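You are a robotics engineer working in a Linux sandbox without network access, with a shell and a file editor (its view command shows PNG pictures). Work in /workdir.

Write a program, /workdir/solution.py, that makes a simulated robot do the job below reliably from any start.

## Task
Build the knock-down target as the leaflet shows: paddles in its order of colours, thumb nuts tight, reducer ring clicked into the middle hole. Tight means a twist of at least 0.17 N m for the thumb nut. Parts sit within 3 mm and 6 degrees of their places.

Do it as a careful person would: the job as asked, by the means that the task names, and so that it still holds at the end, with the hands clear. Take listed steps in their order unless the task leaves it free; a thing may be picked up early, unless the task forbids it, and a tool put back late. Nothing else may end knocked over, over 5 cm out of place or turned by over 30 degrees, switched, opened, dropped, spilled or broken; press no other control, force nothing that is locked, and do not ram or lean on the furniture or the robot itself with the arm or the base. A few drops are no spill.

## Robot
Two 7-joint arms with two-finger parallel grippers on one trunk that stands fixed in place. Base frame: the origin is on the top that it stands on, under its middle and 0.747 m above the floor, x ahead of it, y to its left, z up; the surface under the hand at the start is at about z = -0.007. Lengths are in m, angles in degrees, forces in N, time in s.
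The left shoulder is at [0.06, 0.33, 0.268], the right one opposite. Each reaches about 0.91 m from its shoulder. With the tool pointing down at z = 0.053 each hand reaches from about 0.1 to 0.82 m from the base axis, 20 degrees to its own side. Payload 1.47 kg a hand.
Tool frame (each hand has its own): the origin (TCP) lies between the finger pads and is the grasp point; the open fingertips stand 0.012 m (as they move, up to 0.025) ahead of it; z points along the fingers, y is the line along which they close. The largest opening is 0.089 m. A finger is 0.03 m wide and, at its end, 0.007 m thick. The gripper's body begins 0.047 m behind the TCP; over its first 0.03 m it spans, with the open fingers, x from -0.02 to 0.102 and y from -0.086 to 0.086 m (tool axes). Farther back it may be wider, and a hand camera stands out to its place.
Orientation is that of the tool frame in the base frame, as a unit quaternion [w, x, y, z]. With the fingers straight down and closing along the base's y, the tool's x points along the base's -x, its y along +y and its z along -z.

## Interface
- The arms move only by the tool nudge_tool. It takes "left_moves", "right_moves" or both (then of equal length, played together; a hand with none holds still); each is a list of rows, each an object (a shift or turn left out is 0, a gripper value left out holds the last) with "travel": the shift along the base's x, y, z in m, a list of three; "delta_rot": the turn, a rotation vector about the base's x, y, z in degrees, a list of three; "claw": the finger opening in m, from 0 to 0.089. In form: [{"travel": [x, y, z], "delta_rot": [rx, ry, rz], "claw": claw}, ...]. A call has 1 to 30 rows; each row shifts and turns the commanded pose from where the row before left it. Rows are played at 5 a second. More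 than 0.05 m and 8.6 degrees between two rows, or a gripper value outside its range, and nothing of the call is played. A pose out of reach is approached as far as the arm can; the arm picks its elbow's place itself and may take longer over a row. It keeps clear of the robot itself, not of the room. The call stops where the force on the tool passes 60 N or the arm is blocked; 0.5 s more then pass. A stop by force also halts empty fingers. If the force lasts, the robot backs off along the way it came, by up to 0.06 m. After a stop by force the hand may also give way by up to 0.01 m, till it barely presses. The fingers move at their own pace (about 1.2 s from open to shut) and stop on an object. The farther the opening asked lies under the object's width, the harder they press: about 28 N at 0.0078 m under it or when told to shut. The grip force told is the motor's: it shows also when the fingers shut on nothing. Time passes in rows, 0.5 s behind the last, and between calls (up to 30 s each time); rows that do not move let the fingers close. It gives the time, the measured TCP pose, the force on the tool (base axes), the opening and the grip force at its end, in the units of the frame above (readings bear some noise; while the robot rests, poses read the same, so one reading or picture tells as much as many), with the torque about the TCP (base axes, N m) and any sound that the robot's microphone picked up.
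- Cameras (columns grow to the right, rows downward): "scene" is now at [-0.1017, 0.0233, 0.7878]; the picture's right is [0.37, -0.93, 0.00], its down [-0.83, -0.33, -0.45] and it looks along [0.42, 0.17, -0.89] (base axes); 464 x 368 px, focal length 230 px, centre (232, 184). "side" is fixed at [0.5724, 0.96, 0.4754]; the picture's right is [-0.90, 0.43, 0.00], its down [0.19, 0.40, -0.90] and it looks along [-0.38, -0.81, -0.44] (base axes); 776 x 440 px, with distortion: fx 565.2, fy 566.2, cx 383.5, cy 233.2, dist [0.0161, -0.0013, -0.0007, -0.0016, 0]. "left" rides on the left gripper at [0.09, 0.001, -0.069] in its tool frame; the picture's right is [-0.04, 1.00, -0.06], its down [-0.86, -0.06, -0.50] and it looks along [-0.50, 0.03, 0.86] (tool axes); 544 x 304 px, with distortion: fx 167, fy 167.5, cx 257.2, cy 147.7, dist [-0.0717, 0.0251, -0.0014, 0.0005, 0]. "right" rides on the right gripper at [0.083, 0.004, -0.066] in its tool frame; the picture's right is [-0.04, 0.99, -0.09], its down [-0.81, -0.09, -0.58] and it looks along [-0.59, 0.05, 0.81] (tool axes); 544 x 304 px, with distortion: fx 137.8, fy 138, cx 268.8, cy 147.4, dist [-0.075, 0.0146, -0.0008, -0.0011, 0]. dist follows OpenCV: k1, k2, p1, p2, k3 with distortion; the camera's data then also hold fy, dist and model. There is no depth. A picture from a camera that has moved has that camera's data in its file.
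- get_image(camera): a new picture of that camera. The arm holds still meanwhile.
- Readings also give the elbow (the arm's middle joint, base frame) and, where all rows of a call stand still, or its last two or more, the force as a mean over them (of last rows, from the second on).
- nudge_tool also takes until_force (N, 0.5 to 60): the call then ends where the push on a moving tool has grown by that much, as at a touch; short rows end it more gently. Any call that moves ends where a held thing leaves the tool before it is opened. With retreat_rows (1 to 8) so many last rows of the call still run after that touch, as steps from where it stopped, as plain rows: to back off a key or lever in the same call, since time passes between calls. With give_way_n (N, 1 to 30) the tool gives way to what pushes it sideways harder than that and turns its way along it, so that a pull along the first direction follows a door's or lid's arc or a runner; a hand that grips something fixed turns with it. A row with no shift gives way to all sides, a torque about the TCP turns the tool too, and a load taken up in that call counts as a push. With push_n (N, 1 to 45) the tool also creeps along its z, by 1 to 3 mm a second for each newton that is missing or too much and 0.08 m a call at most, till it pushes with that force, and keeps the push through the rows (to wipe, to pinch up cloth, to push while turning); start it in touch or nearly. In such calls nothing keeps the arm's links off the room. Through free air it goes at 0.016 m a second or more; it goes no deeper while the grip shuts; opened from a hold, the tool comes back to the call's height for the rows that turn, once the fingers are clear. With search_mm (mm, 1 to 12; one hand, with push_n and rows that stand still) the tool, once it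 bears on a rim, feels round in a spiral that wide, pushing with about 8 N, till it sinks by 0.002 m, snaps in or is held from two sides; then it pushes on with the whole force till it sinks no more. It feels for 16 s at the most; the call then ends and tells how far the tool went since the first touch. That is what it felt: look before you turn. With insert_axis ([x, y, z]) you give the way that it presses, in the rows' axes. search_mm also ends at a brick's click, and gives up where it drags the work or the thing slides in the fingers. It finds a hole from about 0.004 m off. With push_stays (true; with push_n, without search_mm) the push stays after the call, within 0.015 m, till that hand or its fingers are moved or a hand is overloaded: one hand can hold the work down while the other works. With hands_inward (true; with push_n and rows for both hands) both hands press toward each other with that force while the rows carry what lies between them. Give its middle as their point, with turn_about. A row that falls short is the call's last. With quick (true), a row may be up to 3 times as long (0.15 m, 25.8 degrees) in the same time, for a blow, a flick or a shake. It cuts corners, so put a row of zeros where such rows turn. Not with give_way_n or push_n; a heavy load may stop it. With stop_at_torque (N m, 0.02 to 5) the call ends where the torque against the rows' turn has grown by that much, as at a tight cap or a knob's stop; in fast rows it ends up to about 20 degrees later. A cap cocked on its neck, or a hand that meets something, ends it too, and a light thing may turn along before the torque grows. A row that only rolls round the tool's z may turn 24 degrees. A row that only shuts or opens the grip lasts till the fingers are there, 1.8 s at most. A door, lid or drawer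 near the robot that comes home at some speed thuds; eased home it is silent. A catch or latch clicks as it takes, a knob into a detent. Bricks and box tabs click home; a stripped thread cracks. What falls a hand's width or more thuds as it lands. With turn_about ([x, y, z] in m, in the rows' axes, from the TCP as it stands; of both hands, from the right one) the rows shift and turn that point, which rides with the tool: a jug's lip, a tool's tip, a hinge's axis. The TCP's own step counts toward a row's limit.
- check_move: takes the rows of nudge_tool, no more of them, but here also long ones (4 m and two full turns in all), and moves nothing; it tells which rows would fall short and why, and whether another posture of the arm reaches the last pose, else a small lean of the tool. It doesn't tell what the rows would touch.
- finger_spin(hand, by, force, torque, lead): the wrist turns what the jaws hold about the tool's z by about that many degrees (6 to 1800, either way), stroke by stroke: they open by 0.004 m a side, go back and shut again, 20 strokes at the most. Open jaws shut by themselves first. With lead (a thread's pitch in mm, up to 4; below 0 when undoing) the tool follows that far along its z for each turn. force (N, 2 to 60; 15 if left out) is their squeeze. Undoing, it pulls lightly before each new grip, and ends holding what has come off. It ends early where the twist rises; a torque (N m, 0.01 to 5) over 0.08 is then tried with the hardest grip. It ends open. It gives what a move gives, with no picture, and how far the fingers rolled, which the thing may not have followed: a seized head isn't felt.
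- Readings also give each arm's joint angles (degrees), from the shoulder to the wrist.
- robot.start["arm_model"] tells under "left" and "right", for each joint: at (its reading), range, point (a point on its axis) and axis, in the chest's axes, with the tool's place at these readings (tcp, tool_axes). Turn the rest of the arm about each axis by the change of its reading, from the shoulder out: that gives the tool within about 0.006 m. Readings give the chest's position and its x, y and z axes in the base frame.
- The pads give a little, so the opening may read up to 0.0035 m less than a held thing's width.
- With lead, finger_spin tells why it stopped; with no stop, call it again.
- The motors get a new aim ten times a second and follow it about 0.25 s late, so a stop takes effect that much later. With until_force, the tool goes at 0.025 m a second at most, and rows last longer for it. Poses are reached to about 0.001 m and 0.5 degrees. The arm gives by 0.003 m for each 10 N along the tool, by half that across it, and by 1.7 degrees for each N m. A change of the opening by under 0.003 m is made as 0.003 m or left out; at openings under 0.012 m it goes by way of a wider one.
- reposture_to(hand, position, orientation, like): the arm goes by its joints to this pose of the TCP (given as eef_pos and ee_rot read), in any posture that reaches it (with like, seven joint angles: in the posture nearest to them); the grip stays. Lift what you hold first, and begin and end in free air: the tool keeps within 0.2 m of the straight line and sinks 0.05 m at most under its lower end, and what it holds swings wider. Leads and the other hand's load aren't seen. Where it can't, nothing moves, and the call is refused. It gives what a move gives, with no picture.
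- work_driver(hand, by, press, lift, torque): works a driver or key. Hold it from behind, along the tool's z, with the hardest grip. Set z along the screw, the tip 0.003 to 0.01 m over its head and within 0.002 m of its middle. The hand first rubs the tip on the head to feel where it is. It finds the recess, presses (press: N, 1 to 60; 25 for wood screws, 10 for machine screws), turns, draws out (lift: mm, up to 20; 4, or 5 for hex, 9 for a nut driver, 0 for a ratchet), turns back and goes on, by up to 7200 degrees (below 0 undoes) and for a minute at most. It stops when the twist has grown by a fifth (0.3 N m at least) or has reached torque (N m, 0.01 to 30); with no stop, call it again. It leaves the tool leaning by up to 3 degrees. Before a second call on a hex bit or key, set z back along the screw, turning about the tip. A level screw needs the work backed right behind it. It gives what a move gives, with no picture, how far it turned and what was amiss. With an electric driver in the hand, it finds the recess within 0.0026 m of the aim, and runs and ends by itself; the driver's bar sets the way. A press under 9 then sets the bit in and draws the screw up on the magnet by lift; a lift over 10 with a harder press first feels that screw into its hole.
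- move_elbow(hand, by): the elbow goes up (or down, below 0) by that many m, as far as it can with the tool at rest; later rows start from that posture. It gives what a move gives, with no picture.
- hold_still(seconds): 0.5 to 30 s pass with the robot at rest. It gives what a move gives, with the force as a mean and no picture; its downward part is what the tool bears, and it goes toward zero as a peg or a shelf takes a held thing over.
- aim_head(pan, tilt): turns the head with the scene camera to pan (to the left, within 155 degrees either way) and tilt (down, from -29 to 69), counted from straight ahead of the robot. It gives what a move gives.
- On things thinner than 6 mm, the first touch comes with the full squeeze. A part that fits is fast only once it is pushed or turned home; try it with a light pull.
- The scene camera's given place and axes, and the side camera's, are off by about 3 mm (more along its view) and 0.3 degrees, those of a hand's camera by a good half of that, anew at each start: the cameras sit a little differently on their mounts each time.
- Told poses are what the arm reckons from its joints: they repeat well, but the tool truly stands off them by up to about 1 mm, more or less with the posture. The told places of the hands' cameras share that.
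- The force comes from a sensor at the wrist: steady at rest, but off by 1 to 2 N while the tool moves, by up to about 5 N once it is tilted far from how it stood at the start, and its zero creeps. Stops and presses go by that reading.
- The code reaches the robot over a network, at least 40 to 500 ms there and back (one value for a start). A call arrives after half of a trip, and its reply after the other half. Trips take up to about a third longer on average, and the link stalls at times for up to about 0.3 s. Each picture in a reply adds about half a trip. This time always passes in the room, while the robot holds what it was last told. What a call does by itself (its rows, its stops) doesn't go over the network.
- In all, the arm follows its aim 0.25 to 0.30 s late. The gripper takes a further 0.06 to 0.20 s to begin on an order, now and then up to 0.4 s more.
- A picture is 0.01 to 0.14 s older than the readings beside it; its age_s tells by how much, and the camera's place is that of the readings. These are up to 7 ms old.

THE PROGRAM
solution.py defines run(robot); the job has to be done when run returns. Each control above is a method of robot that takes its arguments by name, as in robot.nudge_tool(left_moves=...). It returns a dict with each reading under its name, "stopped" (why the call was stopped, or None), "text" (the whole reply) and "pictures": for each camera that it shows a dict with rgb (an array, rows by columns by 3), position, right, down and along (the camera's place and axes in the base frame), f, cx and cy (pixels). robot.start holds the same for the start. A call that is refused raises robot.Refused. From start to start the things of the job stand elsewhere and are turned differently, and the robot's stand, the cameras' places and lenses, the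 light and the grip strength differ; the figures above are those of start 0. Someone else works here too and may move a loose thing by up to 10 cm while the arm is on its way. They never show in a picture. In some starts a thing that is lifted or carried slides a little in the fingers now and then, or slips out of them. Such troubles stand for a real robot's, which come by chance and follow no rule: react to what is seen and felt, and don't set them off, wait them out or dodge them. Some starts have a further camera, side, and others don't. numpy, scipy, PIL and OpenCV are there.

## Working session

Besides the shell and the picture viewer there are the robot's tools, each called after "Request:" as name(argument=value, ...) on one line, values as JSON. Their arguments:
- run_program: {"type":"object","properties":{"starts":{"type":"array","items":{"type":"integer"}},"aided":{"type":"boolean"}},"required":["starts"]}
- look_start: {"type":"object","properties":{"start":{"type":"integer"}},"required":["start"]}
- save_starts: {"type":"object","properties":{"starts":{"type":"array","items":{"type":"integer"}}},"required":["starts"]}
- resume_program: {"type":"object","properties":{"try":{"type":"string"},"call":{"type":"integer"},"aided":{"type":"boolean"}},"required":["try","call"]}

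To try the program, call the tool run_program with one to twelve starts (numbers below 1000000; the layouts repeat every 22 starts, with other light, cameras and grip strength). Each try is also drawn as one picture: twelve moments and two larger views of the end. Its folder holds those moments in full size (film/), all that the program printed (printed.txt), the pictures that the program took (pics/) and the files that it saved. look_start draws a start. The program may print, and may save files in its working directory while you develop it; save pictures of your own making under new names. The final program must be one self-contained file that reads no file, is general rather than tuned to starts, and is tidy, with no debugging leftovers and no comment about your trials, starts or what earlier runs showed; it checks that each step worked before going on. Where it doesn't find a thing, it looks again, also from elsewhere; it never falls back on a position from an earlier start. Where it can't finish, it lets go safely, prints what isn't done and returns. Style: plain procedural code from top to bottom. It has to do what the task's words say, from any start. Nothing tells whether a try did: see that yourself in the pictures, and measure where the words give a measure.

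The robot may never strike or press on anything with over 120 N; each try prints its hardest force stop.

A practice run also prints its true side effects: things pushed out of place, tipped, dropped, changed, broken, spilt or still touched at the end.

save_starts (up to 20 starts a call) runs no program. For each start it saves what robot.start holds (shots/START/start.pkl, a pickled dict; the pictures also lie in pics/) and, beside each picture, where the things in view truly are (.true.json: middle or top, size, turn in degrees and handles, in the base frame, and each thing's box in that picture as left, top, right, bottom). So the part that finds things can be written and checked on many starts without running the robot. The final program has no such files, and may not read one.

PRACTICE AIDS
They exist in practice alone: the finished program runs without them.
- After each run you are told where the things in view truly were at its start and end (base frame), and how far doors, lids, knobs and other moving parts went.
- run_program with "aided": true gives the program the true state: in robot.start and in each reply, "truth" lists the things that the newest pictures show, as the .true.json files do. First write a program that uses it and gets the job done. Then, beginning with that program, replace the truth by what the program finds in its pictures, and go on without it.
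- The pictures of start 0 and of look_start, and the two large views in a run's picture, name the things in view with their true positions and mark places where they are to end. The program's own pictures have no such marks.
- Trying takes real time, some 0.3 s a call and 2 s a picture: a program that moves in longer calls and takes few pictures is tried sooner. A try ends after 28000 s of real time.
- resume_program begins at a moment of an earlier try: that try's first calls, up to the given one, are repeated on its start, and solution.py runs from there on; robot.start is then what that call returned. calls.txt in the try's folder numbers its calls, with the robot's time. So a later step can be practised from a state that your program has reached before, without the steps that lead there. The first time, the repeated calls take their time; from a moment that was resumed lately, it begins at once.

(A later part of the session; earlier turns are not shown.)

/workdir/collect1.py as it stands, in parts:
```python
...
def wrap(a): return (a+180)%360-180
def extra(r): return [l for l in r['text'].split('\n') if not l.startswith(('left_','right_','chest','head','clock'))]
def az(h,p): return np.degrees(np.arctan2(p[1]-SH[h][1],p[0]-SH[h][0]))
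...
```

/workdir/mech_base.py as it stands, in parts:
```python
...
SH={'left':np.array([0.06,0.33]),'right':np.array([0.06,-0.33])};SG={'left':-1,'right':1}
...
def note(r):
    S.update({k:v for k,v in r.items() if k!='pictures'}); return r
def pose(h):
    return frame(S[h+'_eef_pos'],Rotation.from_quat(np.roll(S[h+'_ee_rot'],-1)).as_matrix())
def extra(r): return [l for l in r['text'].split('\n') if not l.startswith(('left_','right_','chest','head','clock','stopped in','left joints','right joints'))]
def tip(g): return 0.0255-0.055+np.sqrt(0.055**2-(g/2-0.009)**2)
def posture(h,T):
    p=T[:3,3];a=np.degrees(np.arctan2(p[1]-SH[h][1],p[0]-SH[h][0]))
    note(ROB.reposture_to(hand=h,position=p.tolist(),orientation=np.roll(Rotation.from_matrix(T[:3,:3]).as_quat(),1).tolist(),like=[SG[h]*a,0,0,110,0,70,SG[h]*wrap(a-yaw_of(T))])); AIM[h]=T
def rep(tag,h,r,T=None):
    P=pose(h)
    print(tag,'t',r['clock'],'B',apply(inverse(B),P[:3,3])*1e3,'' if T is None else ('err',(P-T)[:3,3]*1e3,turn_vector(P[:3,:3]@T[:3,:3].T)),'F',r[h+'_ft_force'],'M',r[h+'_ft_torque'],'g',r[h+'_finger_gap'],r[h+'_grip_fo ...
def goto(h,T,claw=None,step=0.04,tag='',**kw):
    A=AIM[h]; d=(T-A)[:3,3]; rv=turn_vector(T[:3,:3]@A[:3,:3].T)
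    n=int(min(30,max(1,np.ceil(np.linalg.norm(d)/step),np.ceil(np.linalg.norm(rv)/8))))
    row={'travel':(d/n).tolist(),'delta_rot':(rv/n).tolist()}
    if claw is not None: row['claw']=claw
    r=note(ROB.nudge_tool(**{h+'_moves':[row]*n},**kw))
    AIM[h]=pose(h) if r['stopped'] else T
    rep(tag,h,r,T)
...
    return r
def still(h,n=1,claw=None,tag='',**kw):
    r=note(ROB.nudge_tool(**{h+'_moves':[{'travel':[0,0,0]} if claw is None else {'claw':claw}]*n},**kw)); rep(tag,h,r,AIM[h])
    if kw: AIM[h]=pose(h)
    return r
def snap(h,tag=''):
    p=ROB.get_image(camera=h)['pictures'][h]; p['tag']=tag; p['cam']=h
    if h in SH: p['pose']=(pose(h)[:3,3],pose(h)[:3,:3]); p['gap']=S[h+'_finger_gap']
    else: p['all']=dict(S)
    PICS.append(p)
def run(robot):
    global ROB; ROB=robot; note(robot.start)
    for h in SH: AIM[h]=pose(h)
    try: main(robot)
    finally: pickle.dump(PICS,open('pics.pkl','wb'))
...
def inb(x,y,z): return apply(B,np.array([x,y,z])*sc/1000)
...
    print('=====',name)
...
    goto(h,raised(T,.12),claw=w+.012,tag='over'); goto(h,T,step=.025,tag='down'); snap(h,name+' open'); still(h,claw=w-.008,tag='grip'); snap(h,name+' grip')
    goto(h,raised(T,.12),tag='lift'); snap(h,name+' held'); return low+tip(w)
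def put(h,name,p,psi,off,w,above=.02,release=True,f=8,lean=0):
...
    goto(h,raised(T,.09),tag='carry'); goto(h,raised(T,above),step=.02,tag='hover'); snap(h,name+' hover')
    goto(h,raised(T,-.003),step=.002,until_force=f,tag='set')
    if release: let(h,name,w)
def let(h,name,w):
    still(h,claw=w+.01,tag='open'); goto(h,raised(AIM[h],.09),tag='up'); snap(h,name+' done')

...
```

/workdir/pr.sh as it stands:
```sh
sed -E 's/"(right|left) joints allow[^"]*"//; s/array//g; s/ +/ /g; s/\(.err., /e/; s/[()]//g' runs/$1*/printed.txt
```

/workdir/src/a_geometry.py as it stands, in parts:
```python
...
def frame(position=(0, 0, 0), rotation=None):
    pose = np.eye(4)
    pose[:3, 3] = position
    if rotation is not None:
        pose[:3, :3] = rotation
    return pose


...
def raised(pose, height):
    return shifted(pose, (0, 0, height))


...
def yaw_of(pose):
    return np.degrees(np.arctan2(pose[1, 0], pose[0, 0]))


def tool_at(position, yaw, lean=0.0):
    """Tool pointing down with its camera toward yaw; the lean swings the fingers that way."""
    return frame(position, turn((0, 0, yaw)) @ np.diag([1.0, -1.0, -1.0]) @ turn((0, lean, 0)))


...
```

View /workdir/v/a.png

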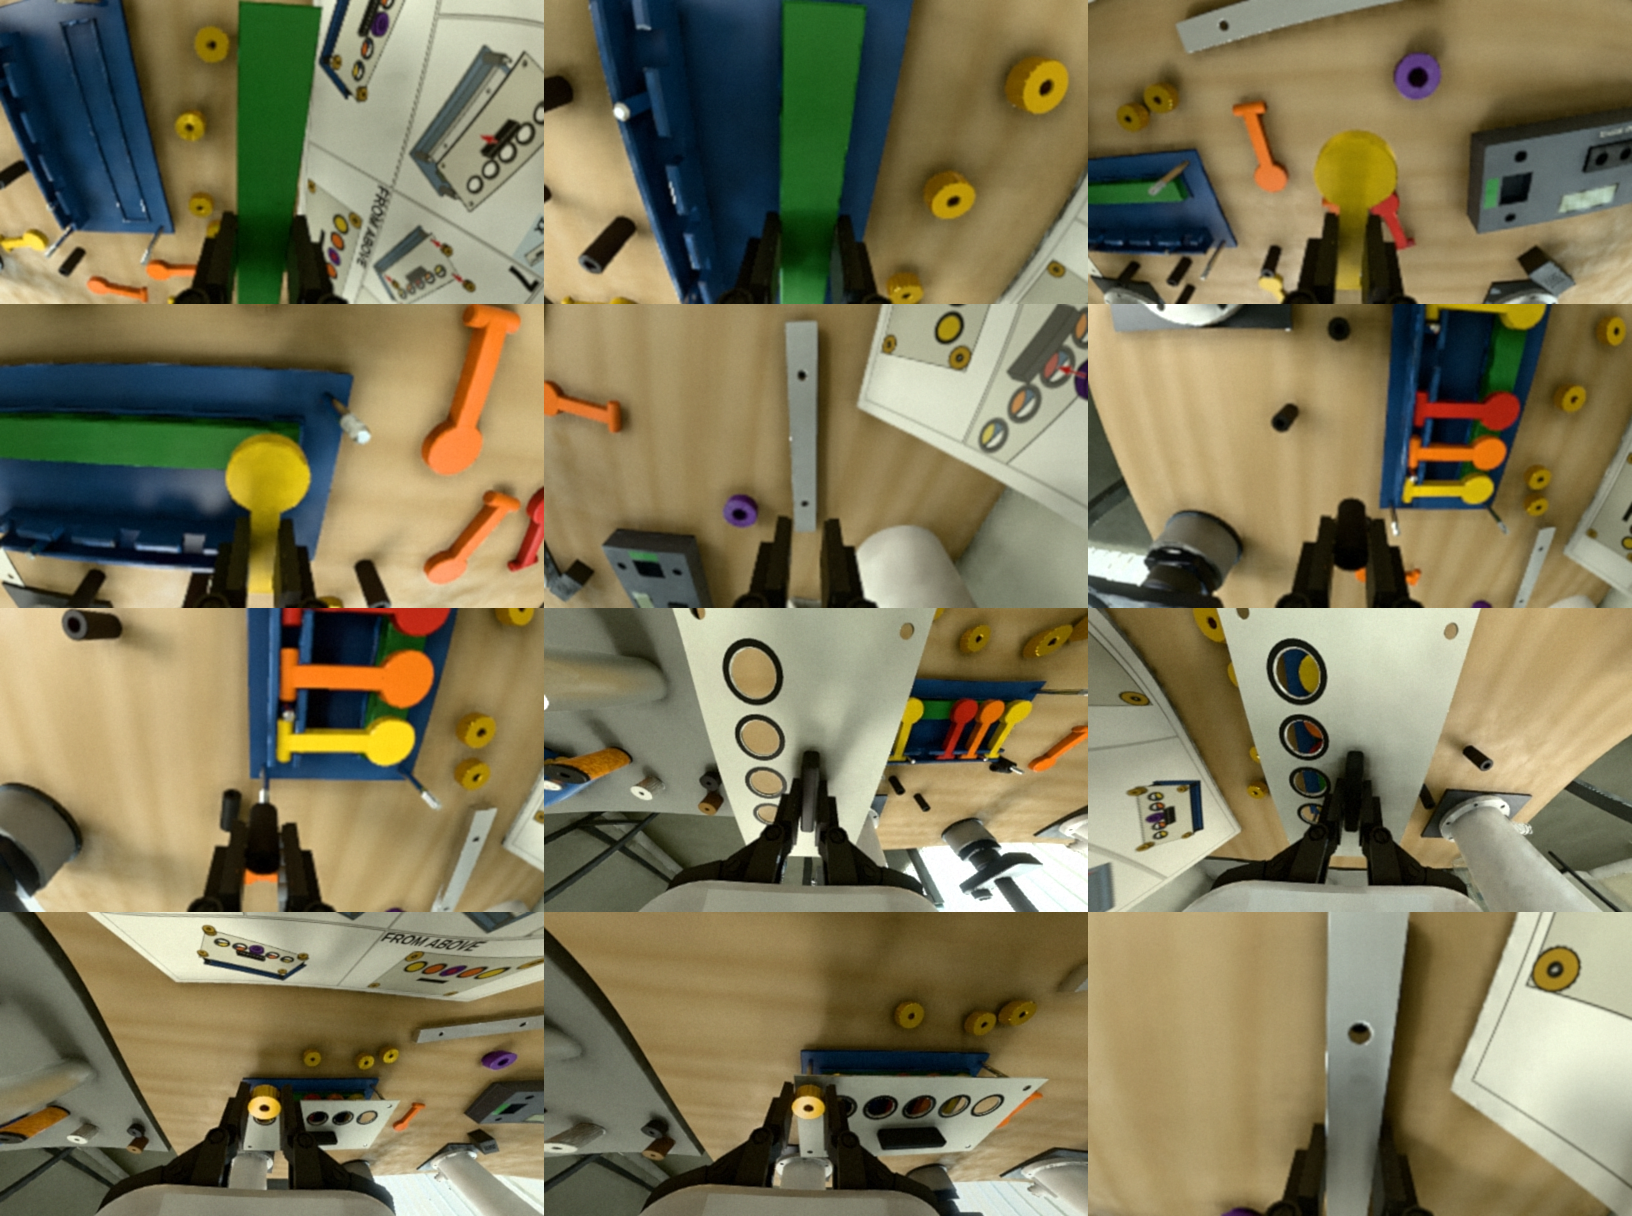

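```bash
cd /workdir
python - <<'E'
s=open('/workdir/mech_base.py').read()
s=s.replace("AIM[h]=pose(h) if r['stopped'] else T\n    rep(tag,h,r,T); return r","AIM[h]=pose(h) if r['stopped'] else T\n    rep(tag,h,r,T)\n    assert 'out of reach' not in r['text'] and 'left the tool' not in r['text']\n    return r")
s=s.replace("if not l.startswith(('left_','right_','chest','head','clock'))","if not l.startswith(('left_','right_','chest','head','clock','stopped in','left joints','right joints'))")
s=s.replace("r['stopped'],extra(r))","(r['stopped'] or '')[:70],extra(r))")
s=s.replace("def pick(h,name,x,y,psi,w,low=0.0015):","def pick(h,name,x,y,psi,w,low=0.0015,lean=0):").replace("T=tool_at((x,y,z0+low+tip(w)),psi)","T=tool_at((x,y,z0+low+tip(w)),psi) if not lean else tool_at((x,y,z0+.03),psi,lean)@frame((0,0,-.014))")
s=s.replace("release=True,f=8):","release=True,f=8,lean=0):").replace("T=tool_at(p+[0,0,off],psi)","T=tool_at(p+[0,0,off],psi) if not lean else tool_at(p+[0,0,.03],psi,lean)@frame((0,0,-.014))")
s+='''
def where(name,x,y):
    L=[t['centre'] for c in ('scene','right','left') for t in ROB.get_image(camera=c)['truth'] if name in t['name'] and t['centre'][2]<.016]
    c=min(L,key=lambda c:np.hypot(c[0]-x,c[1]-y))
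    return (x,y) if not .004<np.hypot(c[0]-x,c[1]-y) else c[:2]
'''
open('/workdir/mech_base.py','w').write(s)
E
cat src/a_geometry.py mech_base.py > solution.py; cat >> solution.py <<'E'
def main(robot):
    for h in SH: T=pose(h); T[0,3]-=.05;T[2,3]=.36; goto(h,T)
    posture('left',tool_at((.32,.64,.45),50)); posture('left',tool_at((-.223,.613,.5),135))
    h='right'
    for (x,y),(X,Y),ps,le in zip(((.2251,.0341),(.1989,.1693),(.1359,.1906),(.1836,.2657)),((53,-108),(-53,-108),(53,108),(-53,108)),(90,90,110,120),(0,0,40,40)):
        posture(h,tool_at((.3,.1,.25),90))
        o=pick(h,'spacer',x,y,ps,.017,.022,le); put(h,'spacer',inb(X,Y,8 if X>0 else 26),90,o,.017,above=.06 if X>0 else .04,lean=le)
    goto(h,tool_at((.35,-.1,.3),60)); posture(h,tool_at((.42,-.4,.36),60))
    h='left'; posture('left',tool_at((.32,.64,.45),50)); posture(h,tool_at((.3,.43,.25),0))
    o=pick(h,'plate',.27-.0003,.4278-.0084,-1.9,.0125,.008); put(h,'plate',inb(-8,0,43.7),2.58-90,o,.0125,above=.025)
    o=pick(h,'nut',.4328,.2944,0,.026,.004); put(h,'nut',inb(53,108,47),0,o,.026,above=.02,release=False,f=5)
E
```

```text
(no output)
```

Request:
run_program(starts=[1], aided=true)

```text
start 1: the program ran to its end; ended at 132 s after 93 calls; force stops 0; side effects: tg nut0 is still touched; picture: runs/014_start1/film.png
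truly, at the start (base frame, m): target back middle [0.297, 0.209, 0.025], turned -87.0 degrees; buffer strip middle [0.476, 0.213, 0.001], turned -91.0 degrees; yellow paddle middle [0.135, 0.045, 0.0], turned -75.0 degrees; orange paddle middle [0.261, -0.042, 0.0], turned 80.0 degrees; red paddle middle [0.273, -0.111, 0.0], turned -69.0 degrees; orange paddle middle [0.368, 0.016, 0.0], turned 95.0 degrees; yellow paddle middle [0.383, -0.072, 0.0], turned -96.0 degrees; keeper bar middle [0.487, -0.039, 0.0], turned -81.0 degrees; spacer middle [0.183, 0.266, 0.013], turned -142.0 degrees; spacer middle [0.199, 0.169, 0.013], turned 179.0 degrees; spacer middle [0.135, 0.191, 0.013], turned 158.0 degrees; spacer middle [0.225, 0.034, 0.013], turned 178.0 degrees; face plate middle [0.27, 0.428, 0.006], turned -2.0 degrees; thumb nut middle [0.432, 0.295, 0.003], turned 174.0 degrees; thumb nut middle [0.409, 0.227, 0.003], turned -174.0 degrees; thumb nut middle [0.41, 0.136, 0.003], turned -160.0 degrees
truly, at the end (base frame, m): target back middle [0.297, 0.21, 0.025], turned -87.0 degrees; buffer strip middle [0.476, 0.213, 0.001], turned -91.0 degrees; yellow paddle middle [0.135, 0.045, 0.0], turned -75.0 degrees; orange paddle middle [0.261, -0.042, 0.0], turned 80.0 degrees; red paddle middle [0.273, -0.111, 0.0], turned -69.0 degrees; orange paddle middle [0.368, 0.016, 0.0], turned 95.0 degrees; yellow paddle middle [0.383, -0.072, 0.0], turned -96.0 degrees; keeper bar middle [0.487, -0.039, 0.0], turned -81.0 degrees; spacer middle [0.236, 0.321, 0.022], turned -157.0 degrees; spacer middle [0.247, 0.094, 0.022], turned 179.0 degrees; spacer middle [0.348, 0.327, 0.022], turned 138.0 degrees; spacer middle [0.358, 0.099, 0.022], turned 178.0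 degrees; face plate middle [0.298, 0.211, 0.052], turned -87.0 degrees; thumb nut middle [0.348, 0.326, 0.057], turned 174.0 degrees; thumb nut middle [0.409, 0.227, 0.003], turned -174.0 degrees; thumb nut middle [0.41, 0.136, 0.003], turned -160.0 degrees
.03, 0.0] g 0.024 0.1  []
down t 104.5 B [-18.   211.42  32.9 ] ('err', array([ 0.3 ,  0.2 , -0.53]), array([ 0.  ,  0.23, -0.05])) F [-0.3, -0.1, -0.1] M [0.02, -0.04, 0.0] g 0.024 0.2  []
grip t 106.0 B [-18.   211.52  33.1 ] ('err', array([ 0.3 ,  0.3 , -0.33]), array([ 0.  ,  0.11, -0.05])) F [-0.2, 0.3, 0.0] M [0.13, 0.04, -0.01] g 0.0128 22.0  []
lift t 107.5 B [-18.62 210.95 153.  ] ('err', array([-0.3 , -0.3 , -0.43]), array([ 0.  ,  0.11, -0.05])) F [-0.2, 0.2, -5.5] M [-0.04, -0.03, 0.0] g 0.0128 22.4  []
carry t 110.4 B [ -8.19   0.47 169.7 ] ('err', array([0.21, 0.48, 0.3 ]), array([ 0.32,  0.17, -0.15])) F [-0.3, -0.2, -5.5] M [0.03, -0.04, 0.0] g 0.0128 22.2  []
hover t 111.8 B [ -7.68   0.55 105.1 ] ('err', array([0.71, 0.58, 0.7 ]), array([0.24, 0.09, 0.01])) F [0.0, -0.1, -5.3] M [0.01, 0.01, 0.0] g 0.0128 22.7  []
set t 115.3 B [-7.39  0.33 79.6 ] ('err', array([1.01, 0.38, 3.2 ]), array([ 0.24,  0.09, -0.07])) F [-2.2, 0.7, 2.4] M [-0.06, 0.02, 0.05] g 0.0128 22.6  []
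open t 117.0 B [-7.49  0.44 79.6 ] ('err', array([0.91, 0.48, 3.2 ]), array([ 0.24,  0.09, -0.07])) F [-0.1, -0.2, 0.0] M [0.04, -0.02, 0.0] g 0.0224 0.1  []
up t 118.3 B [ -8.18   0.67 167.4 ] ('err', array([0.21, 0.68, 1.  ]), array([0.16, 0.  , 0.01])) F [0.1, -0.4, 0.2] M [0.05, 0.0, 0.0] g 0.0224 0.0  []
===== nut
over t 121.2 B [140.65  80.25 150.9 ] ('err', array([1.6 , 1.3 , 1.55]), array([-0.11,  0.11,  0.34])) F [0.2, 0.3, 0.0] M [-0.03, 0.03, 0.0] g 0.0384 0.2  []
down t 122.8 B [140.12  79.57  30.6 ] ('err', array([1.1 , 0.6 , 1.25]), array([0.  , 0.  , 0.11])) F [0.2, -0.2, -0.3] M [0.03, 0.02, 0.01] g 0.0384 0.0  []
grip t 124.9 B [139.75  80.09  30.3 ] ('err', array([0.7 , 1.1 , 0.95]), array([0.  , 0.  , 0.23])) F [0.0, -0.1, 0.1] M [0.02, -0.01, 0.0] g 0.026 27.5  []
lift t 126.2 B [139.66  80.49 151.  ] ('err', array([0.6 , 1.5 , 1.65]), array([ 0.  , -0.11,  0.11])) F [0.0, 0.2, -0.5] M [-0.01, 0.0, 0.0] g 0.026 27.0  []
carry t 127.6 B [ 56.14 115.19 170.  ] ('err', array([0.31, 1.59, 1.2 ]), array([0.  , 0.  , 0.23])) F [-0.3, 0.2, -1.0] M [-0.02, -0.05, 0.0] g 0.026 27.5  []
hover t 129.0 B [ 57.02 114.65 100.3 ] ('err', array([1.21, 1.09, 1.5 ]), array([0.  , 0.  , 0.11])) F [0.0, -0.2, -0.5] M [0.04, -0.01, 0.0] g 0.026 27.5  []
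set t 131.6 B [ 56.69 114.06  85.  ] ('err', array([0.91, 0.49, 9.2 ]), array([0.  , 0.  , 0.23])) F [-0.2, -0.2, -0.4] M [0.0, 0.0, 0.0] g 0.026 27.8 stopped in row 10 (left hand): the force on the tool changed by as muc []
```

```bash
cd /workdir && ls runs | tail -1; sh pr.sh 014 | grep -E '^(===|grip|set)' | cut -c1-170 | tail -28; tail -1 runs/014*/calls.txt | cut -c1-200
```

```text
014_start1
===== spacer
grip t 16.3 B [ -80.7 -171.54 47.3 ] e[-0.5, 0.1, -0.2], [ 0. , 0. , -0.16] F [0.1, 0.2, 0.1] M [-0.03, 0.01, 0.02] g 0.0168 20.9 []
set t 27.7 B [ 55.97 -112.93 55.8 ] e[0.19, 0.69, 2.89], [0., 0., 0.] F [-0.4, -1.3, 4.4] M [-0.03, 0.09, 0.03] g 0.0168 21.2 []
===== spacer
grip t 37.4 B [-100.31 -35.62 47.6 ] e[ 0. , -0.2, 0.1], [ 0.08, 0.08, -0.16] F [0.2, 0.0, -0.3] M [0.01, 0.01, 0.01] g 0.0168 22.1 []
set t 46.5 B [ -56.07 -113.49 70.3 ] e[-0.31, 0.11, -1.55], [ 0.08, 0.08, -0.16] F [0.2, -0.1, -0.2] M [0.01, 0.03, 0.01] g 0.0168 22.3 []
===== spacer
grip t 55.8 B [-159.16 -19.86 40.6 ] e[ 0.42, 0.06, -0.12], [-0.09, -0.1 , -0.01] F [0.0, 0.2, -0.5] M [0.03, 0.02, 0.03] g 0.0168 21.1 []
set t 67.2 B [ 55.9 105.29 48.9 ] e[0.51, 0.69, 2.76], [ 0.2 , 0.06, -0.15] F [-1.0, -2.0, 2.8] M [0.04, 0.02, 0.03] g 0.0168 20.3 []
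===== spacer
grip t 77.9 B [-107.1 53.48 40.1 ] e[ 0. , -0.11, -0.62], [ 0.2 , 0.14, -0.06] F [-0.1, 0.3, -0.3] M [0.0, 0.0, 0.02] g 0.0168 21.6 []
set t 87.2 B [-56.35 104.64 63.7 ] e[-0.19, 0.01, -1.38], [-0.05, -0.1 , 0.05] F [0.2, -0.3, -0.7] M [0.08, 0.03, 0.04] g 0.0168 21.7 []
===== plate
grip t 106.0 B [-18. 211.52 33.1 ] e[ 0.3 , 0.3 , -0.33], [ 0. , 0.11, -0.05] F [-0.2, 0.3, 0.0] M [0.13, 0.04, -0.01] g 0.0128 22.0 []
set t 115.3 B [-7.39 0.33 79.6 ] e[1.01, 0.38, 3.2 ], [ 0.24, 0.09, -0.07] F [-2.2, 0.7, 2.4] M [-0.06, 0.02, 0.05] g 0.0128 22.6 []
===== nut
grip t 124.9 B [139.75 80.09 30.3 ] e[0.7 , 1.1 , 0.95], [0. , 0. , 0.23] F [0.0, -0.1, 0.1] M [0.02, -0.01, 0.0] g 0.026 27.5 []
set t 131.6 B [ 56.69 114.06 85. ] e[0.91, 0.49, 9.2 ], [0. , 0. , 0.23] F [-0.2, -0.2, -0.4] M [0.0, 0.0, 0.0] g 0.026 27.8 stopped in row 10 left hand: the force on the
93 131.6 s nudge_tool
```

```bash
cd /workdir && cat src/a_geometry.py mech_base.py > solution.py; cat >> solution.py <<'E'
def main(robot):
    h='left'
    for k in range(7):
        r=note(robot.finger_spin(hand=h,by=360,lead=1.0,torque=0.25)); rep('spin',h,r); snap(h,'spin')
        print([(t['name'],t['foot_top_z'],t['yaw'],t['centre']) for t in robot.get_image(camera='left')['truth'] if 'back' in t['name'] or 'nut' in t['name'] and t['centre'][2]>.03])
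        if r['stopped']: break
    print(list(r))
E
```

```text
(no output)
```

Request:
resume_program(try="014_start1", call=93, aided=true)

```text
start 1: the program ran to its end; ended at 305 s after 18 calls; force stops 0; side effects: the hand isn't clear of tg spacer2; picture: runs/015_start1/film.png
truly, at the start (base frame, m): target back middle [0.297, 0.209, 0.025], turned -87.0 degrees; buffer strip middle [0.476, 0.213, 0.001], turned -91.0 degrees; yellow paddle middle [0.135, 0.045, 0.0], turned -75.0 degrees; orange paddle middle [0.261, -0.042, 0.0], turned 80.0 degrees; red paddle middle [0.273, -0.111, 0.0], turned -69.0 degrees; orange paddle middle [0.368, 0.016, 0.0], turned 95.0 degrees; yellow paddle middle [0.383, -0.072, 0.0], turned -96.0 degrees; keeper bar middle [0.487, -0.039, 0.0], turned -81.0 degrees; spacer middle [0.183, 0.266, 0.013], turned -142.0 degrees; spacer middle [0.199, 0.169, 0.013], turned 179.0 degrees; spacer middle [0.135, 0.191, 0.013], turned 158.0 degrees; spacer middle [0.225, 0.034, 0.013], turned 178.0 degrees; face plate middle [0.27, 0.428, 0.006], turned -2.0 degrees; thumb nut middle [0.432, 0.295, 0.003], turned 174.0 degrees; thumb nut middle [0.409, 0.227, 0.003], turned -174.0 degrees; thumb nut middle [0.41, 0.136, 0.003], turned -160.0 degrees
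truly, at the end (base frame, m): target back middle [0.297, 0.21, 0.025], turned -87.0 degrees; buffer strip middle [0.476, 0.213, 0.001], turned -91.0 degrees; yellow paddle middle [0.135, 0.045, 0.0], turned -75.0 degrees; orange paddle middle [0.261, -0.042, 0.0], turned 80.0 degrees; red paddle middle [0.273, -0.111, 0.0], turned -69.0 degrees; orange paddle middle [0.368, 0.016, 0.0], turned 95.0 degrees; yellow paddle middle [0.383, -0.072, 0.0], turned -96.0 degrees; keeper bar middle [0.487, -0.039, 0.0], turned -81.0 degrees; spacer middle [0.236, 0.321, 0.022], turned -157.0 degrees; spacer middle [0.247, 0.094, 0.022], turned 179.0 degrees; spacer middle [0.348, 0.327, 0.022], turned 138.0 degrees; spacer middle [0.358, 0.099, 0.022], turned 178.0 degrees; face plate middle [0.298, 0.211, 0.052], turned -87.0 degrees; thumb nut middle [0.348, 0.326, 0.051], turned 172.0 degrees; thumb nut middle [0.409, 0.227, 0.003], turned -174.0 degrees; thumb nut middle [0.41, 0.136, 0.003], turned -160.0 degrees
spin t 151.5 B [ 55.9 114.3  84.1]  F [-0.2, -0.1, 0.1] M [0.02, -0.03, 0.0] g 0.0392 0.1  ['fingers rolled: 360.0', 'strokes: 3']
[('target back', [-0.006, 0.055], -87.0, [0.297, 0.21, 0.025]), ('thumb nut', [0.048, 0.065], 173.0, [0.348, 0.326, 0.056])]
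spin t 180.0 B [ 55.69 114.01  82.7 ]  F [-0.1, 0.0, -0.1] M [0.0, -0.01, 0.0] g 0.0392 0.0  ['fingers rolled: 360.0', 'strokes: 3']
[('target back', [-0.006, 0.055], -87.0, [0.297, 0.21, 0.025]), ('thumb nut', [0.047, 0.064], 172.0, [0.348, 0.326, 0.055])]
spin t 209.2 B [ 55.5  114.22  81.4 ]  F [-0.2, -0.4, -0.1] M [0.07, -0.02, 0.0] g 0.0392 0.0  ['fingers rolled: 360.0', 'strokes: 3']
[('target back', [-0.006, 0.055], -87.0, [0.297, 0.21, 0.025]), ('thumb nut', [0.046, 0.063], 171.0, [0.348, 0.326, 0.054])]
spin t 238.5 B [ 55.2  114.33  79.8 ]  F [0.1, -0.3, 0.0] M [0.04, 0.01, 0.0] g 0.0388 0.1  ['fingers rolled: 360.0', 'strokes: 3']
[('target back', [-0.006, 0.055], -87.0, [0.297, 0.21, 0.025]), ('thumb nut', [0.045, 0.062], 169.0, [0.348, 0.326, 0.053])]
spin t 267.5 B [ 55.31 114.43  78.8 ]  F [-0.2, -0.2, 0.0] M [0.03, -0.03, 0.0] g 0.0388 0.0  ['fingers rolled: 360.0', 'strokes: 3']
[('target back', [-0.006, 0.055], -87.0, [0.297, 0.21, 0.025]), ('thumb nut', [0.044, 0.061], 167.0, [0.348, 0.326, 0.052])]
spin t 304.8 B [ 55.72 114.71  77.7 ]  F [0.0, -0.3, 0.1] M [0.04, 0.01, 0.0] g 0.0388 0.1 the twist at the wrist rose to the torque asked for ['fingers rolled: 325.0', 'strokes: 4', 'stopped: the twist at the wrist rose to the torque asked for']
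[('target back', [-0.006, 0.055], -87.0, [0.297, 0.21, 0.025]), ('thumb nut', [0.043, 0.06], 172.0, [0.348, 0.326, 0.051])]
['stopped', 'text', 'clock', 'left_eef_pos', 'left_ee_rot', 'left_ft_force', 'left_mean force', 'left_ft_torque', 'left_finger_gap', 'left_grip_force', 'left_joint angles', 'left_elbow', 'right_eef_pos', 'right_ee_rot', 'right_ft_force', 'right_mean force', 'right_ft_torque', 'right_finger_gap', 'right_grip_force', 'right_joint angles', 'right_elbow', 'chest position', 'chest axes', 'head pan, tilt', 'fingers rolled', 'strokes', 'truth', 'pictures']
```

```bash
cd /workdir && cat src/a_geometry.py mech_base.py > solution.py; cat >> solution.py <<'E'
def tr():
    return [(t['yaw'],t['centre']) for t in ROB.get_image(camera='left')['truth'] if 'back' in t['name'] or 'nut' in t['name'] and t['centre'][2]>.03]
def main(robot):
    h='left'
    for by in (1800,240):
        r=note(robot.finger_spin(hand=h,by=by,lead=1.0,torque=0.25)); rep('spin',h,r); print(yaw_of(pose(h)),tr())
    AIM[h]=pose(h); goto(h,tool_at(AIM[h][:3,3],80))
    still(h,claw=0.0,tag='grip')
    for k in range(32):
        r=note(robot.nudge_tool(left_moves=[{'delta_rot':[0,0,-6]}]))
        print(round(yaw_of(pose(h)),1),r[h+'_ft_torque'][2],r[h+'_ft_force'],extra(r),tr())
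    still(h,claw=0.04,tag='open'); goto(h,raised(pose(h),0)) if 0 else 0
    AIM[h]=pose(h); goto(h,raised(AIM[h],.15))
    posture('left',tool_at((.32,.64,.45),50))
    h='right'; posture(h,tool_at((.43,-.12,.25),90))
    o=pick(h,'ring',.4318,-.1236,92,.035,.006); put(h,'ring',inb(28,0,43),182,o,.035,above=.02,release=False,f=5)
E
```

```text
(no output)
```

Request:
resume_program(try="014_start1", call=93, aided=true)

```text
start 1: the program ran to its end; ended at 284 s after 85 calls; force stops 0; side effects: tg reducer is still touched; picture: runs/016_start1/film.png
truly, at the start (base frame, m): target back middle [0.297, 0.209, 0.025], turned -87.0 degrees; buffer strip middle [0.476, 0.213, 0.001], turned -91.0 degrees; yellow paddle middle [0.135, 0.045, 0.0], turned -75.0 degrees; orange paddle middle [0.261, -0.042, 0.0], turned 80.0 degrees; red paddle middle [0.273, -0.111, 0.0], turned -69.0 degrees; orange paddle middle [0.368, 0.016, 0.0], turned 95.0 degrees; yellow paddle middle [0.383, -0.072, 0.0], turned -96.0 degrees; keeper bar middle [0.487, -0.039, 0.0], turned -81.0 degrees; spacer middle [0.183, 0.266, 0.013], turned -142.0 degrees; spacer middle [0.199, 0.169, 0.013], turned 179.0 degrees; spacer middle [0.135, 0.191, 0.013], turned 158.0 degrees; spacer middle [0.225, 0.034, 0.013], turned 178.0 degrees; face plate middle [0.27, 0.428, 0.006], turned -2.0 degrees; thumb nut middle [0.432, 0.295, 0.003], turned 174.0 degrees; thumb nut middle [0.409, 0.227, 0.003], turned -174.0 degrees; thumb nut middle [0.41, 0.136, 0.003], turned -160.0 degrees
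truly, at the end (base frame, m): target back middle [0.297, 0.21, 0.025], turned -87.0 degrees; buffer strip middle [0.476, 0.213, 0.001], turned -91.0 degrees; yellow paddle middle [0.135, 0.045, 0.0], turned -75.0 degrees; orange paddle middle [0.261, -0.042, 0.0], turned 80.0 degrees; red paddle middle [0.273, -0.111, 0.0], turned -69.0 degrees; orange paddle middle [0.368, 0.016, 0.0], turned 95.0 degrees; yellow paddle middle [0.383, -0.072, 0.0], turned -96.0 degrees; keeper bar middle [0.487, -0.039, 0.0], turned -81.0 degrees; spacer middle [0.247, 0.094, 0.022], turned 179.0 degrees; spacer middle [0.348, 0.327, 0.022], turned 138.0 degrees; spacer middle [0.358, 0.099, 0.022], turned 178.0 degrees; face plate middle [0.298, 0.209, 0.052], turned -87.0 degrees; thumb nut middle [0.348, 0.326, 0.053], turned 80.0 degrees; thumb nut middle [0.409, 0.227, 0.003], turned -174.0 degrees; thumb nut middle [0.41, 0.136, 0.003], turned -160.0 degrees; thumb nut middle [0.425, 0.098, 0.003], turned 171.0 degrees
, 3.3, 0.1] [] [(-87.0, [0.297, 0.21, 0.025]), (139.0, [0.348, 0.326, 0.053])]
-58.2 0.01 [-0.2, 2.9, 0.1] [] [(-87.0, [0.297, 0.21, 0.025]), (133.0, [0.348, 0.326, 0.053])]
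-63.8 0.01 [-0.6, 2.6, 0.2] [] [(-87.0, [0.297, 0.21, 0.025]), (128.0, [0.348, 0.326, 0.053])]
-69.6 0.02 [1.1, 3.1, 0.0] [] [(-87.0, [0.297, 0.21, 0.025]), (122.0, [0.348, 0.326, 0.053])]
-75.9 0.01 [1.0, 2.7, -0.1] [] [(-87.0, [0.297, 0.21, 0.025]), (116.0, [0.348, 0.326, 0.053])]
-81.7 0.02 [1.2, 3.3, 0.0] [] [(-87.0, [0.297, 0.21, 0.025]), (110.0, [0.348, 0.326, 0.053])]
-87.7 0.01 [1.7, 2.5, 0.1] [] [(-87.0, [0.297, 0.21, 0.025]), (104.0, [0.348, 0.326, 0.053])]
-94.2 0.01 [1.3, 2.8, 0.1] [] [(-87.0, [0.297, 0.21, 0.025]), (97.0, [0.348, 0.326, 0.053])]
-99.8 0.01 [1.1, 2.6, 0.1] [] [(-87.0, [0.297, 0.21, 0.025]), (92.0, [0.348, 0.326, 0.053])]
-106.0 0.02 [0.9, 2.6, 0.1] [] [(-87.0, [0.297, 0.21, 0.025]), (86.0, [0.348, 0.326, 0.053])]
-111.9 0.01 [1.2, 2.5, 0.1] [] [(-87.0, [0.297, 0.21, 0.025]), (80.0, [0.348, 0.326, 0.053])]
open t 262.9 B [ 55.97 113.7   80.9 ] ('err', array([ 0.6, -0.3, -0.2]), array([  0.  ,   0.  , 168.08])) F [-0.2, -0.3, 0.1] M [0.05, -0.02, 0.0] g 0.04 0.1  []
 t 264.3 B [ 54.77 113.65 230.8 ] ('err', array([-1.2, -0.1, -0.1]), array([-0.03, -0.16,  0.  ])) F [-0.1, -0.2, 0.0] M [0.04, -0.01, 0.0] g 0.04 0.0  []
===== ring
over t 271.5 B [ 119.18 -338.61  151.3 ] ('err', array([ 0.  , -0.1 ,  0.46]), array([ 0.  , -0.16, -0.06])) F [0.1, 0.4, 0.3] M [-0.05, 0.02, 0.0] g 0.0468 0.0  []
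down t 273.2 B [ 119.27 -338.71   31.1 ] ('err', array([ 0.1 , -0.2 ,  0.26]), array([-0.16, -0.  , -0.06])) F [-0.1, 0.0, -0.2] M [0.01, -0.01, 0.01] g 0.0468 0.1  []
grip t 275.2 B [ 119.38 -338.62   31.5 ] ('err', array([ 0.2 , -0.1 ,  0.66]), array([ 0.  ,  0.  , -0.06])) F [0.5, 0.1, -0.3] M [0.0, 0.05, 0.02] g 0.0356 27.2  []
lift t 276.6 B [ 118.99 -338.4   150.7 ] ('err', array([-0.2 ,  0.1 , -0.14]), array([ 0.  ,  0.  , -0.06])) F [0.3, -0.2, -0.2] M [0.02, 0.05, 0.01] g 0.0356 27.3  []
carry t 279.9 B [ 30.01  -0.45 166.5 ] ('err', array([ 0.57, -0.43,  0.42]), array([ 0.34,  0.24, -0.05])) F [0.2, 0.0, -0.2] M [-0.01, 0.04, 0.0] g 0.0356 27.6  []
hover t 281.3 B [30.53  0.03 97.2 ] ('err', array([1.07, 0.07, 1.12]), array([-0.11, -0.  , -0.05])) F [0.2, 0.2, -0.3] M [-0.03, 0.03, 0.01] g 0.0356 27.6  []
set t 284.4 B [30.11 -0.36 74.8 ] ('err', array([ 0.67, -0.33,  1.72]), array([-0.11, -0.  , -0.05])) F [0.1, -0.1, 2.1] M [0.02, 0.06, 0.01] g 0.0356 27.2  []
```

```bash
cd /workdir && sh pr.sh 016 | cut -c1-190 | head -40; tail -1 runs/016*/calls.txt | cut -c1-200
```

```text
spin t 196.3 B [ 55.21 114.43 81.9 ] F [-0.2, 0.0, -0.2] M [0.01, -0.03, 0.0] g 0.0392 0.1 ['fingers rolled: 1100.0', 'strokes: 7']
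159.6077067790292 [-87.0, [0.297, 0.21, 0.025], 152.0, [0.348, 0.326, 0.054]]
spin t 223.8 B [ 55.39 114.02 81.1 ] F [-0.1, -0.3, -0.1] M [0.05, -0.01, 0.0] g 0.0392 0.0 ['fingers rolled: 240.0', 'strokes: 3']
-80.50631131358567 [-87.0, [0.297, 0.21, 0.025], -89.0, [0.348, 0.326, 0.054]]
 t 228.8 B [ 55.58 113.81 80.8 ] e[ 0.2, -0.2, -0.3], [ 0.26, 0.22, -0.14] F [-0.1, -0.2, 0.0] M [0.04, -0.01, 0.0] g 0.0392 0.0 []
grip t 230.2 B [ 55.48 113.82 80.8 ] e[ 0.1, -0.2, -0.3], [0.26, 0.22, 0.02] F [-0.3, -0.3, 0.1] M [0.04, 0.0, 0.01] g 0.026 27.9 []
74.1 0.01 [-0.4, -0.6, 0.0] [] [-87.0, [0.297, 0.21, 0.025], -95.0, [0.348, 0.326, 0.054]]
68.0 0.01 [-0.3, -0.1, 0.0] [] [-87.0, [0.297, 0.21, 0.025], -101.0, [0.348, 0.326, 0.054]]
61.8 0.01 [-0.4, -0.4, 0.1] [] [-87.0, [0.297, 0.21, 0.025], -107.0, [0.348, 0.326, 0.053]]
55.9 0.01 [-0.3, -0.1, 0.1] [] [-87.0, [0.297, 0.21, 0.025], -113.0, [0.348, 0.326, 0.053]]
50.2 0.0 [-0.3, -0.2, -0.1] [] [-87.0, [0.297, 0.21, 0.025], -119.0, [0.348, 0.326, 0.053]]
43.9 0.01 [-0.1, -0.1, 0.1] [] [-87.0, [0.297, 0.21, 0.025], -125.0, [0.348, 0.326, 0.053]]
38.2 0.0 [0.0, -0.1, -0.1] [] [-87.0, [0.297, 0.21, 0.025], -131.0, [0.348, 0.326, 0.053]]
32.0 0.0 [-0.2, -0.2, 0.0] [] [-87.0, [0.297, 0.21, 0.025], -137.0, [0.348, 0.326, 0.053]]
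25.9 0.0 [-0.1, -0.4, 0.1] [] [-87.0, [0.297, 0.21, 0.025], -143.0, [0.348, 0.326, 0.053]]
19.9 0.0 [-0.2, 0.3, 0.0] [] [-87.0, [0.297, 0.21, 0.025], -149.0, [0.348, 0.326, 0.053]]
14.0 0.0 [-0.2, -0.5, 0.1] [] [-87.0, [0.297, 0.21, 0.025], -155.0, [0.348, 0.326, 0.053]]
7.9 0.01 [0.2, 0.3, 0.0] [] [-87.0, [0.297, 0.21, 0.025], -161.0, [0.348, 0.326, 0.053]]
1.9 0.01 [-0.2, -0.5, 0.3] [] [-87.0, [0.297, 0.21, 0.025], -167.0, [0.348, 0.326, 0.053]]
-4.0 0.01 [-0.2, 0.1, 0.2] [] [-87.0, [0.297, 0.21, 0.025], -173.0, [0.348, 0.326, 0.053]]
-10.2 0.0 [0.0, -0.4, 0.0] [] [-87.0, [0.297, 0.21, 0.025], -179.0, [0.348, 0.326, 0.053]]
-15.9 -0.01 [0.8, -0.2, 0.1] [] [-87.0, [0.297, 0.21, 0.025], 175.0, [0.348, 0.326, 0.053]]
-21.8 0.01 [-0.1, 3.4, -0.1] [] [-87.0, [0.297, 0.21, 0.025], 169.0, [0.348, 0.326, 0.053]]
-28.0 0.01 [-0.2, 2.8, -0.1] [] [-87.0, [0.297, 0.21, 0.025], 163.0, [0.348, 0.326, 0.053]]
-33.9 0.02 [-0.3, 2.9, 0.2] [] [-87.0, [0.297, 0.21, 0.025], 157.0, [0.348, 0.326, 0.053]]
-40.0 -0.01 [-0.2, 3.4, 0.0] [] [-87.0, [0.297, 0.21, 0.025], 151.0, [0.348, 0.326, 0.053]]
-46.0 0.01 [-0.5, 2.6, -0.1] [] [-87.0, [0.297, 0.21, 0.025], 145.0, [0.348, 0.326, 0.053]]
-51.8 0.02 [-0.6, 3.3, 0.1] [] [-87.0, [0.297, 0.21, 0.025], 139.0, [0.348, 0.326, 0.053]]
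-58.2 0.01 [-0.2, 2.9, 0.1] [] [-87.0, [0.297, 0.21, 0.025], 133.0, [0.348, 0.326, 0.053]]
-63.8 0.01 [-0.6, 2.6, 0.2] [] [-87.0, [0.297, 0.21, 0.025], 128.0, [0.348, 0.326, 0.053]]
-69.6 0.02 [1.1, 3.1, 0.0] [] [-87.0, [0.297, 0.21, 0.025], 122.0, [0.348, 0.326, 0.053]]
-75.9 0.01 [1.0, 2.7, -0.1] [] [-87.0, [0.297, 0.21, 0.025], 116.0, [0.348, 0.326, 0.053]]
-81.7 0.02 [1.2, 3.3, 0.0] [] [-87.0, [0.297, 0.21, 0.025], 110.0, [0.348, 0.326, 0.053]]
-87.7 0.01 [1.7, 2.5, 0.1] [] [-87.0, [0.297, 0.21, 0.025], 104.0, [0.348, 0.326, 0.053]]
-94.2 0.01 [1.3, 2.8, 0.1] [] [-87.0, [0.297, 0.21, 0.025], 97.0, [0.348, 0.326, 0.053]]
-99.8 0.01 [1.1, 2.6, 0.1] [] [-87.0, [0.297, 0.21, 0.025], 92.0, [0.348, 0.326, 0.053]]
-106.0 0.02 [0.9, 2.6, 0.1] [] [-87.0, [0.297, 0.21, 0.025], 86.0, [0.348, 0.326, 0.053]]
-111.9 0.01 [1.2, 2.5, 0.1] [] [-87.0, [0.297, 0.21, 0.025], 80.0, [0.348, 0.326, 0.053]]
open t 262.9 B [ 55.97 113.7 80.9 ] e[ 0.6, -0.3, -0.2], [ 0. , 0. , 168.08] F [-0.2, -0.3, 0.1] M [0.05, -0.02, 0.0] g 0.04 0.1 []
 t 264.3 B [ 54.77 113.65 230.8 ] e[-1.2, -0.1, -0.1], [-0.03, -0.16, 0. ] F [-0.1, -0.2, 0.0] M [0.04, -0.01, 0.0] g 0.04 0.0 []
178 284.4 s nudge_tool
```

```bash
cd /workdir && cat src/a_geometry.py mech_base.py > solution.py; cat >> solution.py <<'E'
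def tr():
    return [(t['yaw'],t['centre']) for t in ROB.get_image(camera='left')['truth'] if 'back' in t['name'] or 'nut' in t['name'] and t['centre'][2]>.03]
def main(robot):
    h='left'; n=5
    for k in range(12):
        r=note(robot.nudge_tool(left_moves=[{'delta_rot':[0,0,-23],'travel':[0,0,-.001*23/360]}]*n,stop_at_torque=.08)); rep('spin',h,r); print(yaw_of(pose(h)),tr())
        if r['stopped']: break
        n=10
        r=note(robot.nudge_tool(left_moves=[{'claw':.034}]+[{'delta_rot':[0,0,23]}]*n+[{'travel':[0,0,0]},{'claw':.018}]))
    for k in range(16):
        r=note(robot.nudge_tool(left_moves=[{'delta_rot':[0,0,-3]}]))
        print(round(yaw_of(pose(h)),1),r[h+'_ft_torque'][2],r[h+'_ft_force'],extra(r),tr())
    still(h,claw=0.04,tag='open')
    AIM[h]=pose(h); goto(h,raised(AIM[h],.15))
    posture('left',tool_at((.32,.64,.45),50))
    h='right'; posture(h,tool_at((.43,-.12,.25),90))
    o=pick(h,'ring',.4318,-.1236,92,.035,.009); put(h,'ring',inb(28,0,41),182,o,.035,above=.02,release=False,f=4)
    for k in range(18): 
        r=goto(h,raised(AIM[h],-.001),tag='press')
        if r[h+'_ft_force'][2]>48: break
    goto(h,raised(pose(h),-.001),step=.002,tag='relax');let(h,'ring',.036)
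E
```

```text
(no output)
```

Request:
resume_program(try="014_start1", call=93, aided=true)

```text
start 1: the program ran to its end; ended at 268 s after 98 calls; force stops 0; side effects: none; picture: runs/017_start1/film.png
truly, at the start (base frame, m): target back middle [0.297, 0.209, 0.025], turned -87.0 degrees; buffer strip middle [0.476, 0.213, 0.001], turned -91.0 degrees; yellow paddle middle [0.135, 0.045, 0.0], turned -75.0 degrees; orange paddle middle [0.261, -0.042, 0.0], turned 80.0 degrees; red paddle middle [0.273, -0.111, 0.0], turned -69.0 degrees; orange paddle middle [0.368, 0.016, 0.0], turned 95.0 degrees; yellow paddle middle [0.383, -0.072, 0.0], turned -96.0 degrees; keeper bar middle [0.487, -0.039, 0.0], turned -81.0 degrees; spacer middle [0.183, 0.266, 0.013], turned -142.0 degrees; spacer middle [0.199, 0.169, 0.013], turned 179.0 degrees; spacer middle [0.135, 0.191, 0.013], turned 158.0 degrees; spacer middle [0.225, 0.034, 0.013], turned 178.0 degrees; face plate middle [0.27, 0.428, 0.006], turned -2.0 degrees; thumb nut middle [0.432, 0.295, 0.003], turned 174.0 degrees; thumb nut middle [0.409, 0.227, 0.003], turned -174.0 degrees; thumb nut middle [0.41, 0.136, 0.003], turned -160.0 degrees
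truly, at the end (base frame, m): target back middle [0.297, 0.21, 0.025], turned -87.0 degrees; buffer strip middle [0.476, 0.213, 0.001], turned -91.0 degrees; yellow paddle middle [0.135, 0.045, 0.0], turned -75.0 degrees; orange paddle middle [0.261, -0.042, 0.0], turned 80.0 degrees; red paddle middle [0.273, -0.111, 0.0], turned -69.0 degrees; orange paddle middle [0.368, 0.016, 0.0], turned 95.0 degrees; yellow paddle middle [0.383, -0.072, 0.0], turned -96.0 degrees; keeper bar middle [0.487, -0.039, 0.0], turned -81.0 degrees; spacer middle [0.247, 0.094, 0.022], turned 179.0 degrees; spacer middle [0.348, 0.327, 0.022], turned 138.0 degrees; spacer middle [0.358, 0.099, 0.022], turned 178.0 degrees; face plate middle [0.298, 0.211, 0.052], turned -87.0 degrees; thumb nut middle [0.348, 0.326, 0.051], turned 172.0 degrees; thumb nut middle [0.409, 0.227, 0.003], turned -174.0 degrees; thumb nut middle [0.41, 0.136, 0.003], turned -160.0 degrees; thumb nut middle [0.425, 0.098, 0.003], turned 171.0 degrees
 [29.97  0.85 77.5 ] ('err', array([0.3, 0.5, 2.4]), array([ 0.23, -0.11,  0.  ])) F [0.4, 3.1, 2.7] M [0.11, 0.0, 0.03] g 0.0352 26.0  []
press t 253.0 B [30.08  1.05 77.4 ] ('err', array([0.4, 0.7, 3.3]), array([ 0.23, -0.11,  0.  ])) F [0.1, 2.3, 4.1] M [0.1, 0.01, 0.02] g 0.0352 26.2  []
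press t 253.8 B [30.18  1.14 77.3 ] ('err', array([0.5, 0.8, 4.2]), array([ 0.23, -0.11,  0.  ])) F [-0.2, 1.3, 5.7] M [0.08, 0.03, 0.0] g 0.0352 26.5  []
press t 254.7 B [30.3   1.44 76.4 ] ('err', array([0.6, 1.1, 4.3]), array([ 0.12, -0.11,  0.  ])) F [0.3, 3.0, 5.5] M [-0.04, 0.1, 0.01] g 0.0352 26.2  ['heard: snap']
press t 255.5 B [30.29  1.34 76.4 ] ('err', array([0.6, 1. , 5.3]), array([ 0.12, -0.11,  0.  ])) F [-0.3, 3.1, 6.8] M [-0.08, 0.08, 0.0] g 0.0352 26.5  []
press t 256.4 B [30.3   1.44 76.4 ] ('err', array([0.6, 1.1, 6.3]), array([ 0.12, -0.11,  0.  ])) F [-0.6, 2.0, 8.6] M [-0.09, 0.12, 0.0] g 0.0352 26.7  []
press t 257.2 B [30.2   1.44 76.4 ] ('err', array([0.5, 1.1, 7.3]), array([ 0.12, -0.11,  0.  ])) F [-1.1, 1.0, 10.2] M [-0.11, 0.12, 0.0] g 0.0352 26.1  []
press t 258.0 B [30.2   1.44 76.4 ] ('err', array([0.5, 1.1, 8.3]), array([ 0.12, -0.11,  0.  ])) F [-1.6, -0.1, 12.1] M [-0.13, 0.12, 0.0] g 0.0352 26.4  []
press t 258.8 B [30.2   1.44 76.4 ] ('err', array([0.5, 1.1, 9.3]), array([ 0.12, -0.11,  0.  ])) F [-2.3, -1.1, 13.8] M [-0.16, 0.11, 0.0] g 0.0352 26.3  []
press t 259.6 B [30.2   1.44 76.4 ] ('err', array([ 0.5,  1.1, 10.3]), array([ 0.12, -0.11,  0.  ])) F [-2.4, -2.3, 15.4] M [-0.15, 0.17, 0.01] g 0.0352 26.2  []
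press t 260.4 B [30.2   1.44 76.4 ] ('err', array([ 0.5,  1.1, 11.3]), array([ 0.12, -0.11,  0.  ])) F [-3.1, -3.3, 17.2] M [-0.19, 0.14, 0.0] g 0.0352 26.8  []
press t 261.2 B [30.2   1.44 76.4 ] ('err', array([ 0.5,  1.1, 12.3]), array([ 0.12, -0.11,  0.  ])) F [-3.6, -4.3, 18.9] M [-0.2, 0.14, 0.01] g 0.0352 27.1  []
press t 262.1 B [30.2   1.44 76.3 ] ('err', array([ 0.5,  1.1, 13.2]), array([ 0.12, -0.11,  0.  ])) F [-4.1, -5.6, 20.8] M [-0.2, 0.16, 0.0] g 0.0352 26.6  []
relax t 264.1 B [30.3   1.44 76.4 ] ('err', array([0.1, 0. , 1.1]), array([0., 0., 0.])) F [-0.7, 2.2, 3.3] M [0.05, 0.02, 0.02] g 0.0352 26.8  []
open t 266.2 B [30.3   1.44 76.3 ] ('err', array([0.1, 0. , 1. ]), array([-0.  , -0.  ,  0.11])) F [0.1, 0.1, 0.2] M [-0.01, 0.03, 0.01] g 0.046 0.0  []
up t 267.4 B [ 30.12  -0.26 164.  ] ('err', array([ 0. , -1.7, -1.3]), array([-0.  , -0.  ,  0.11])) F [0.3, 0.0, 0.0] M [0.0, 0.03, 0.02] g 0.046 0.0  []
```

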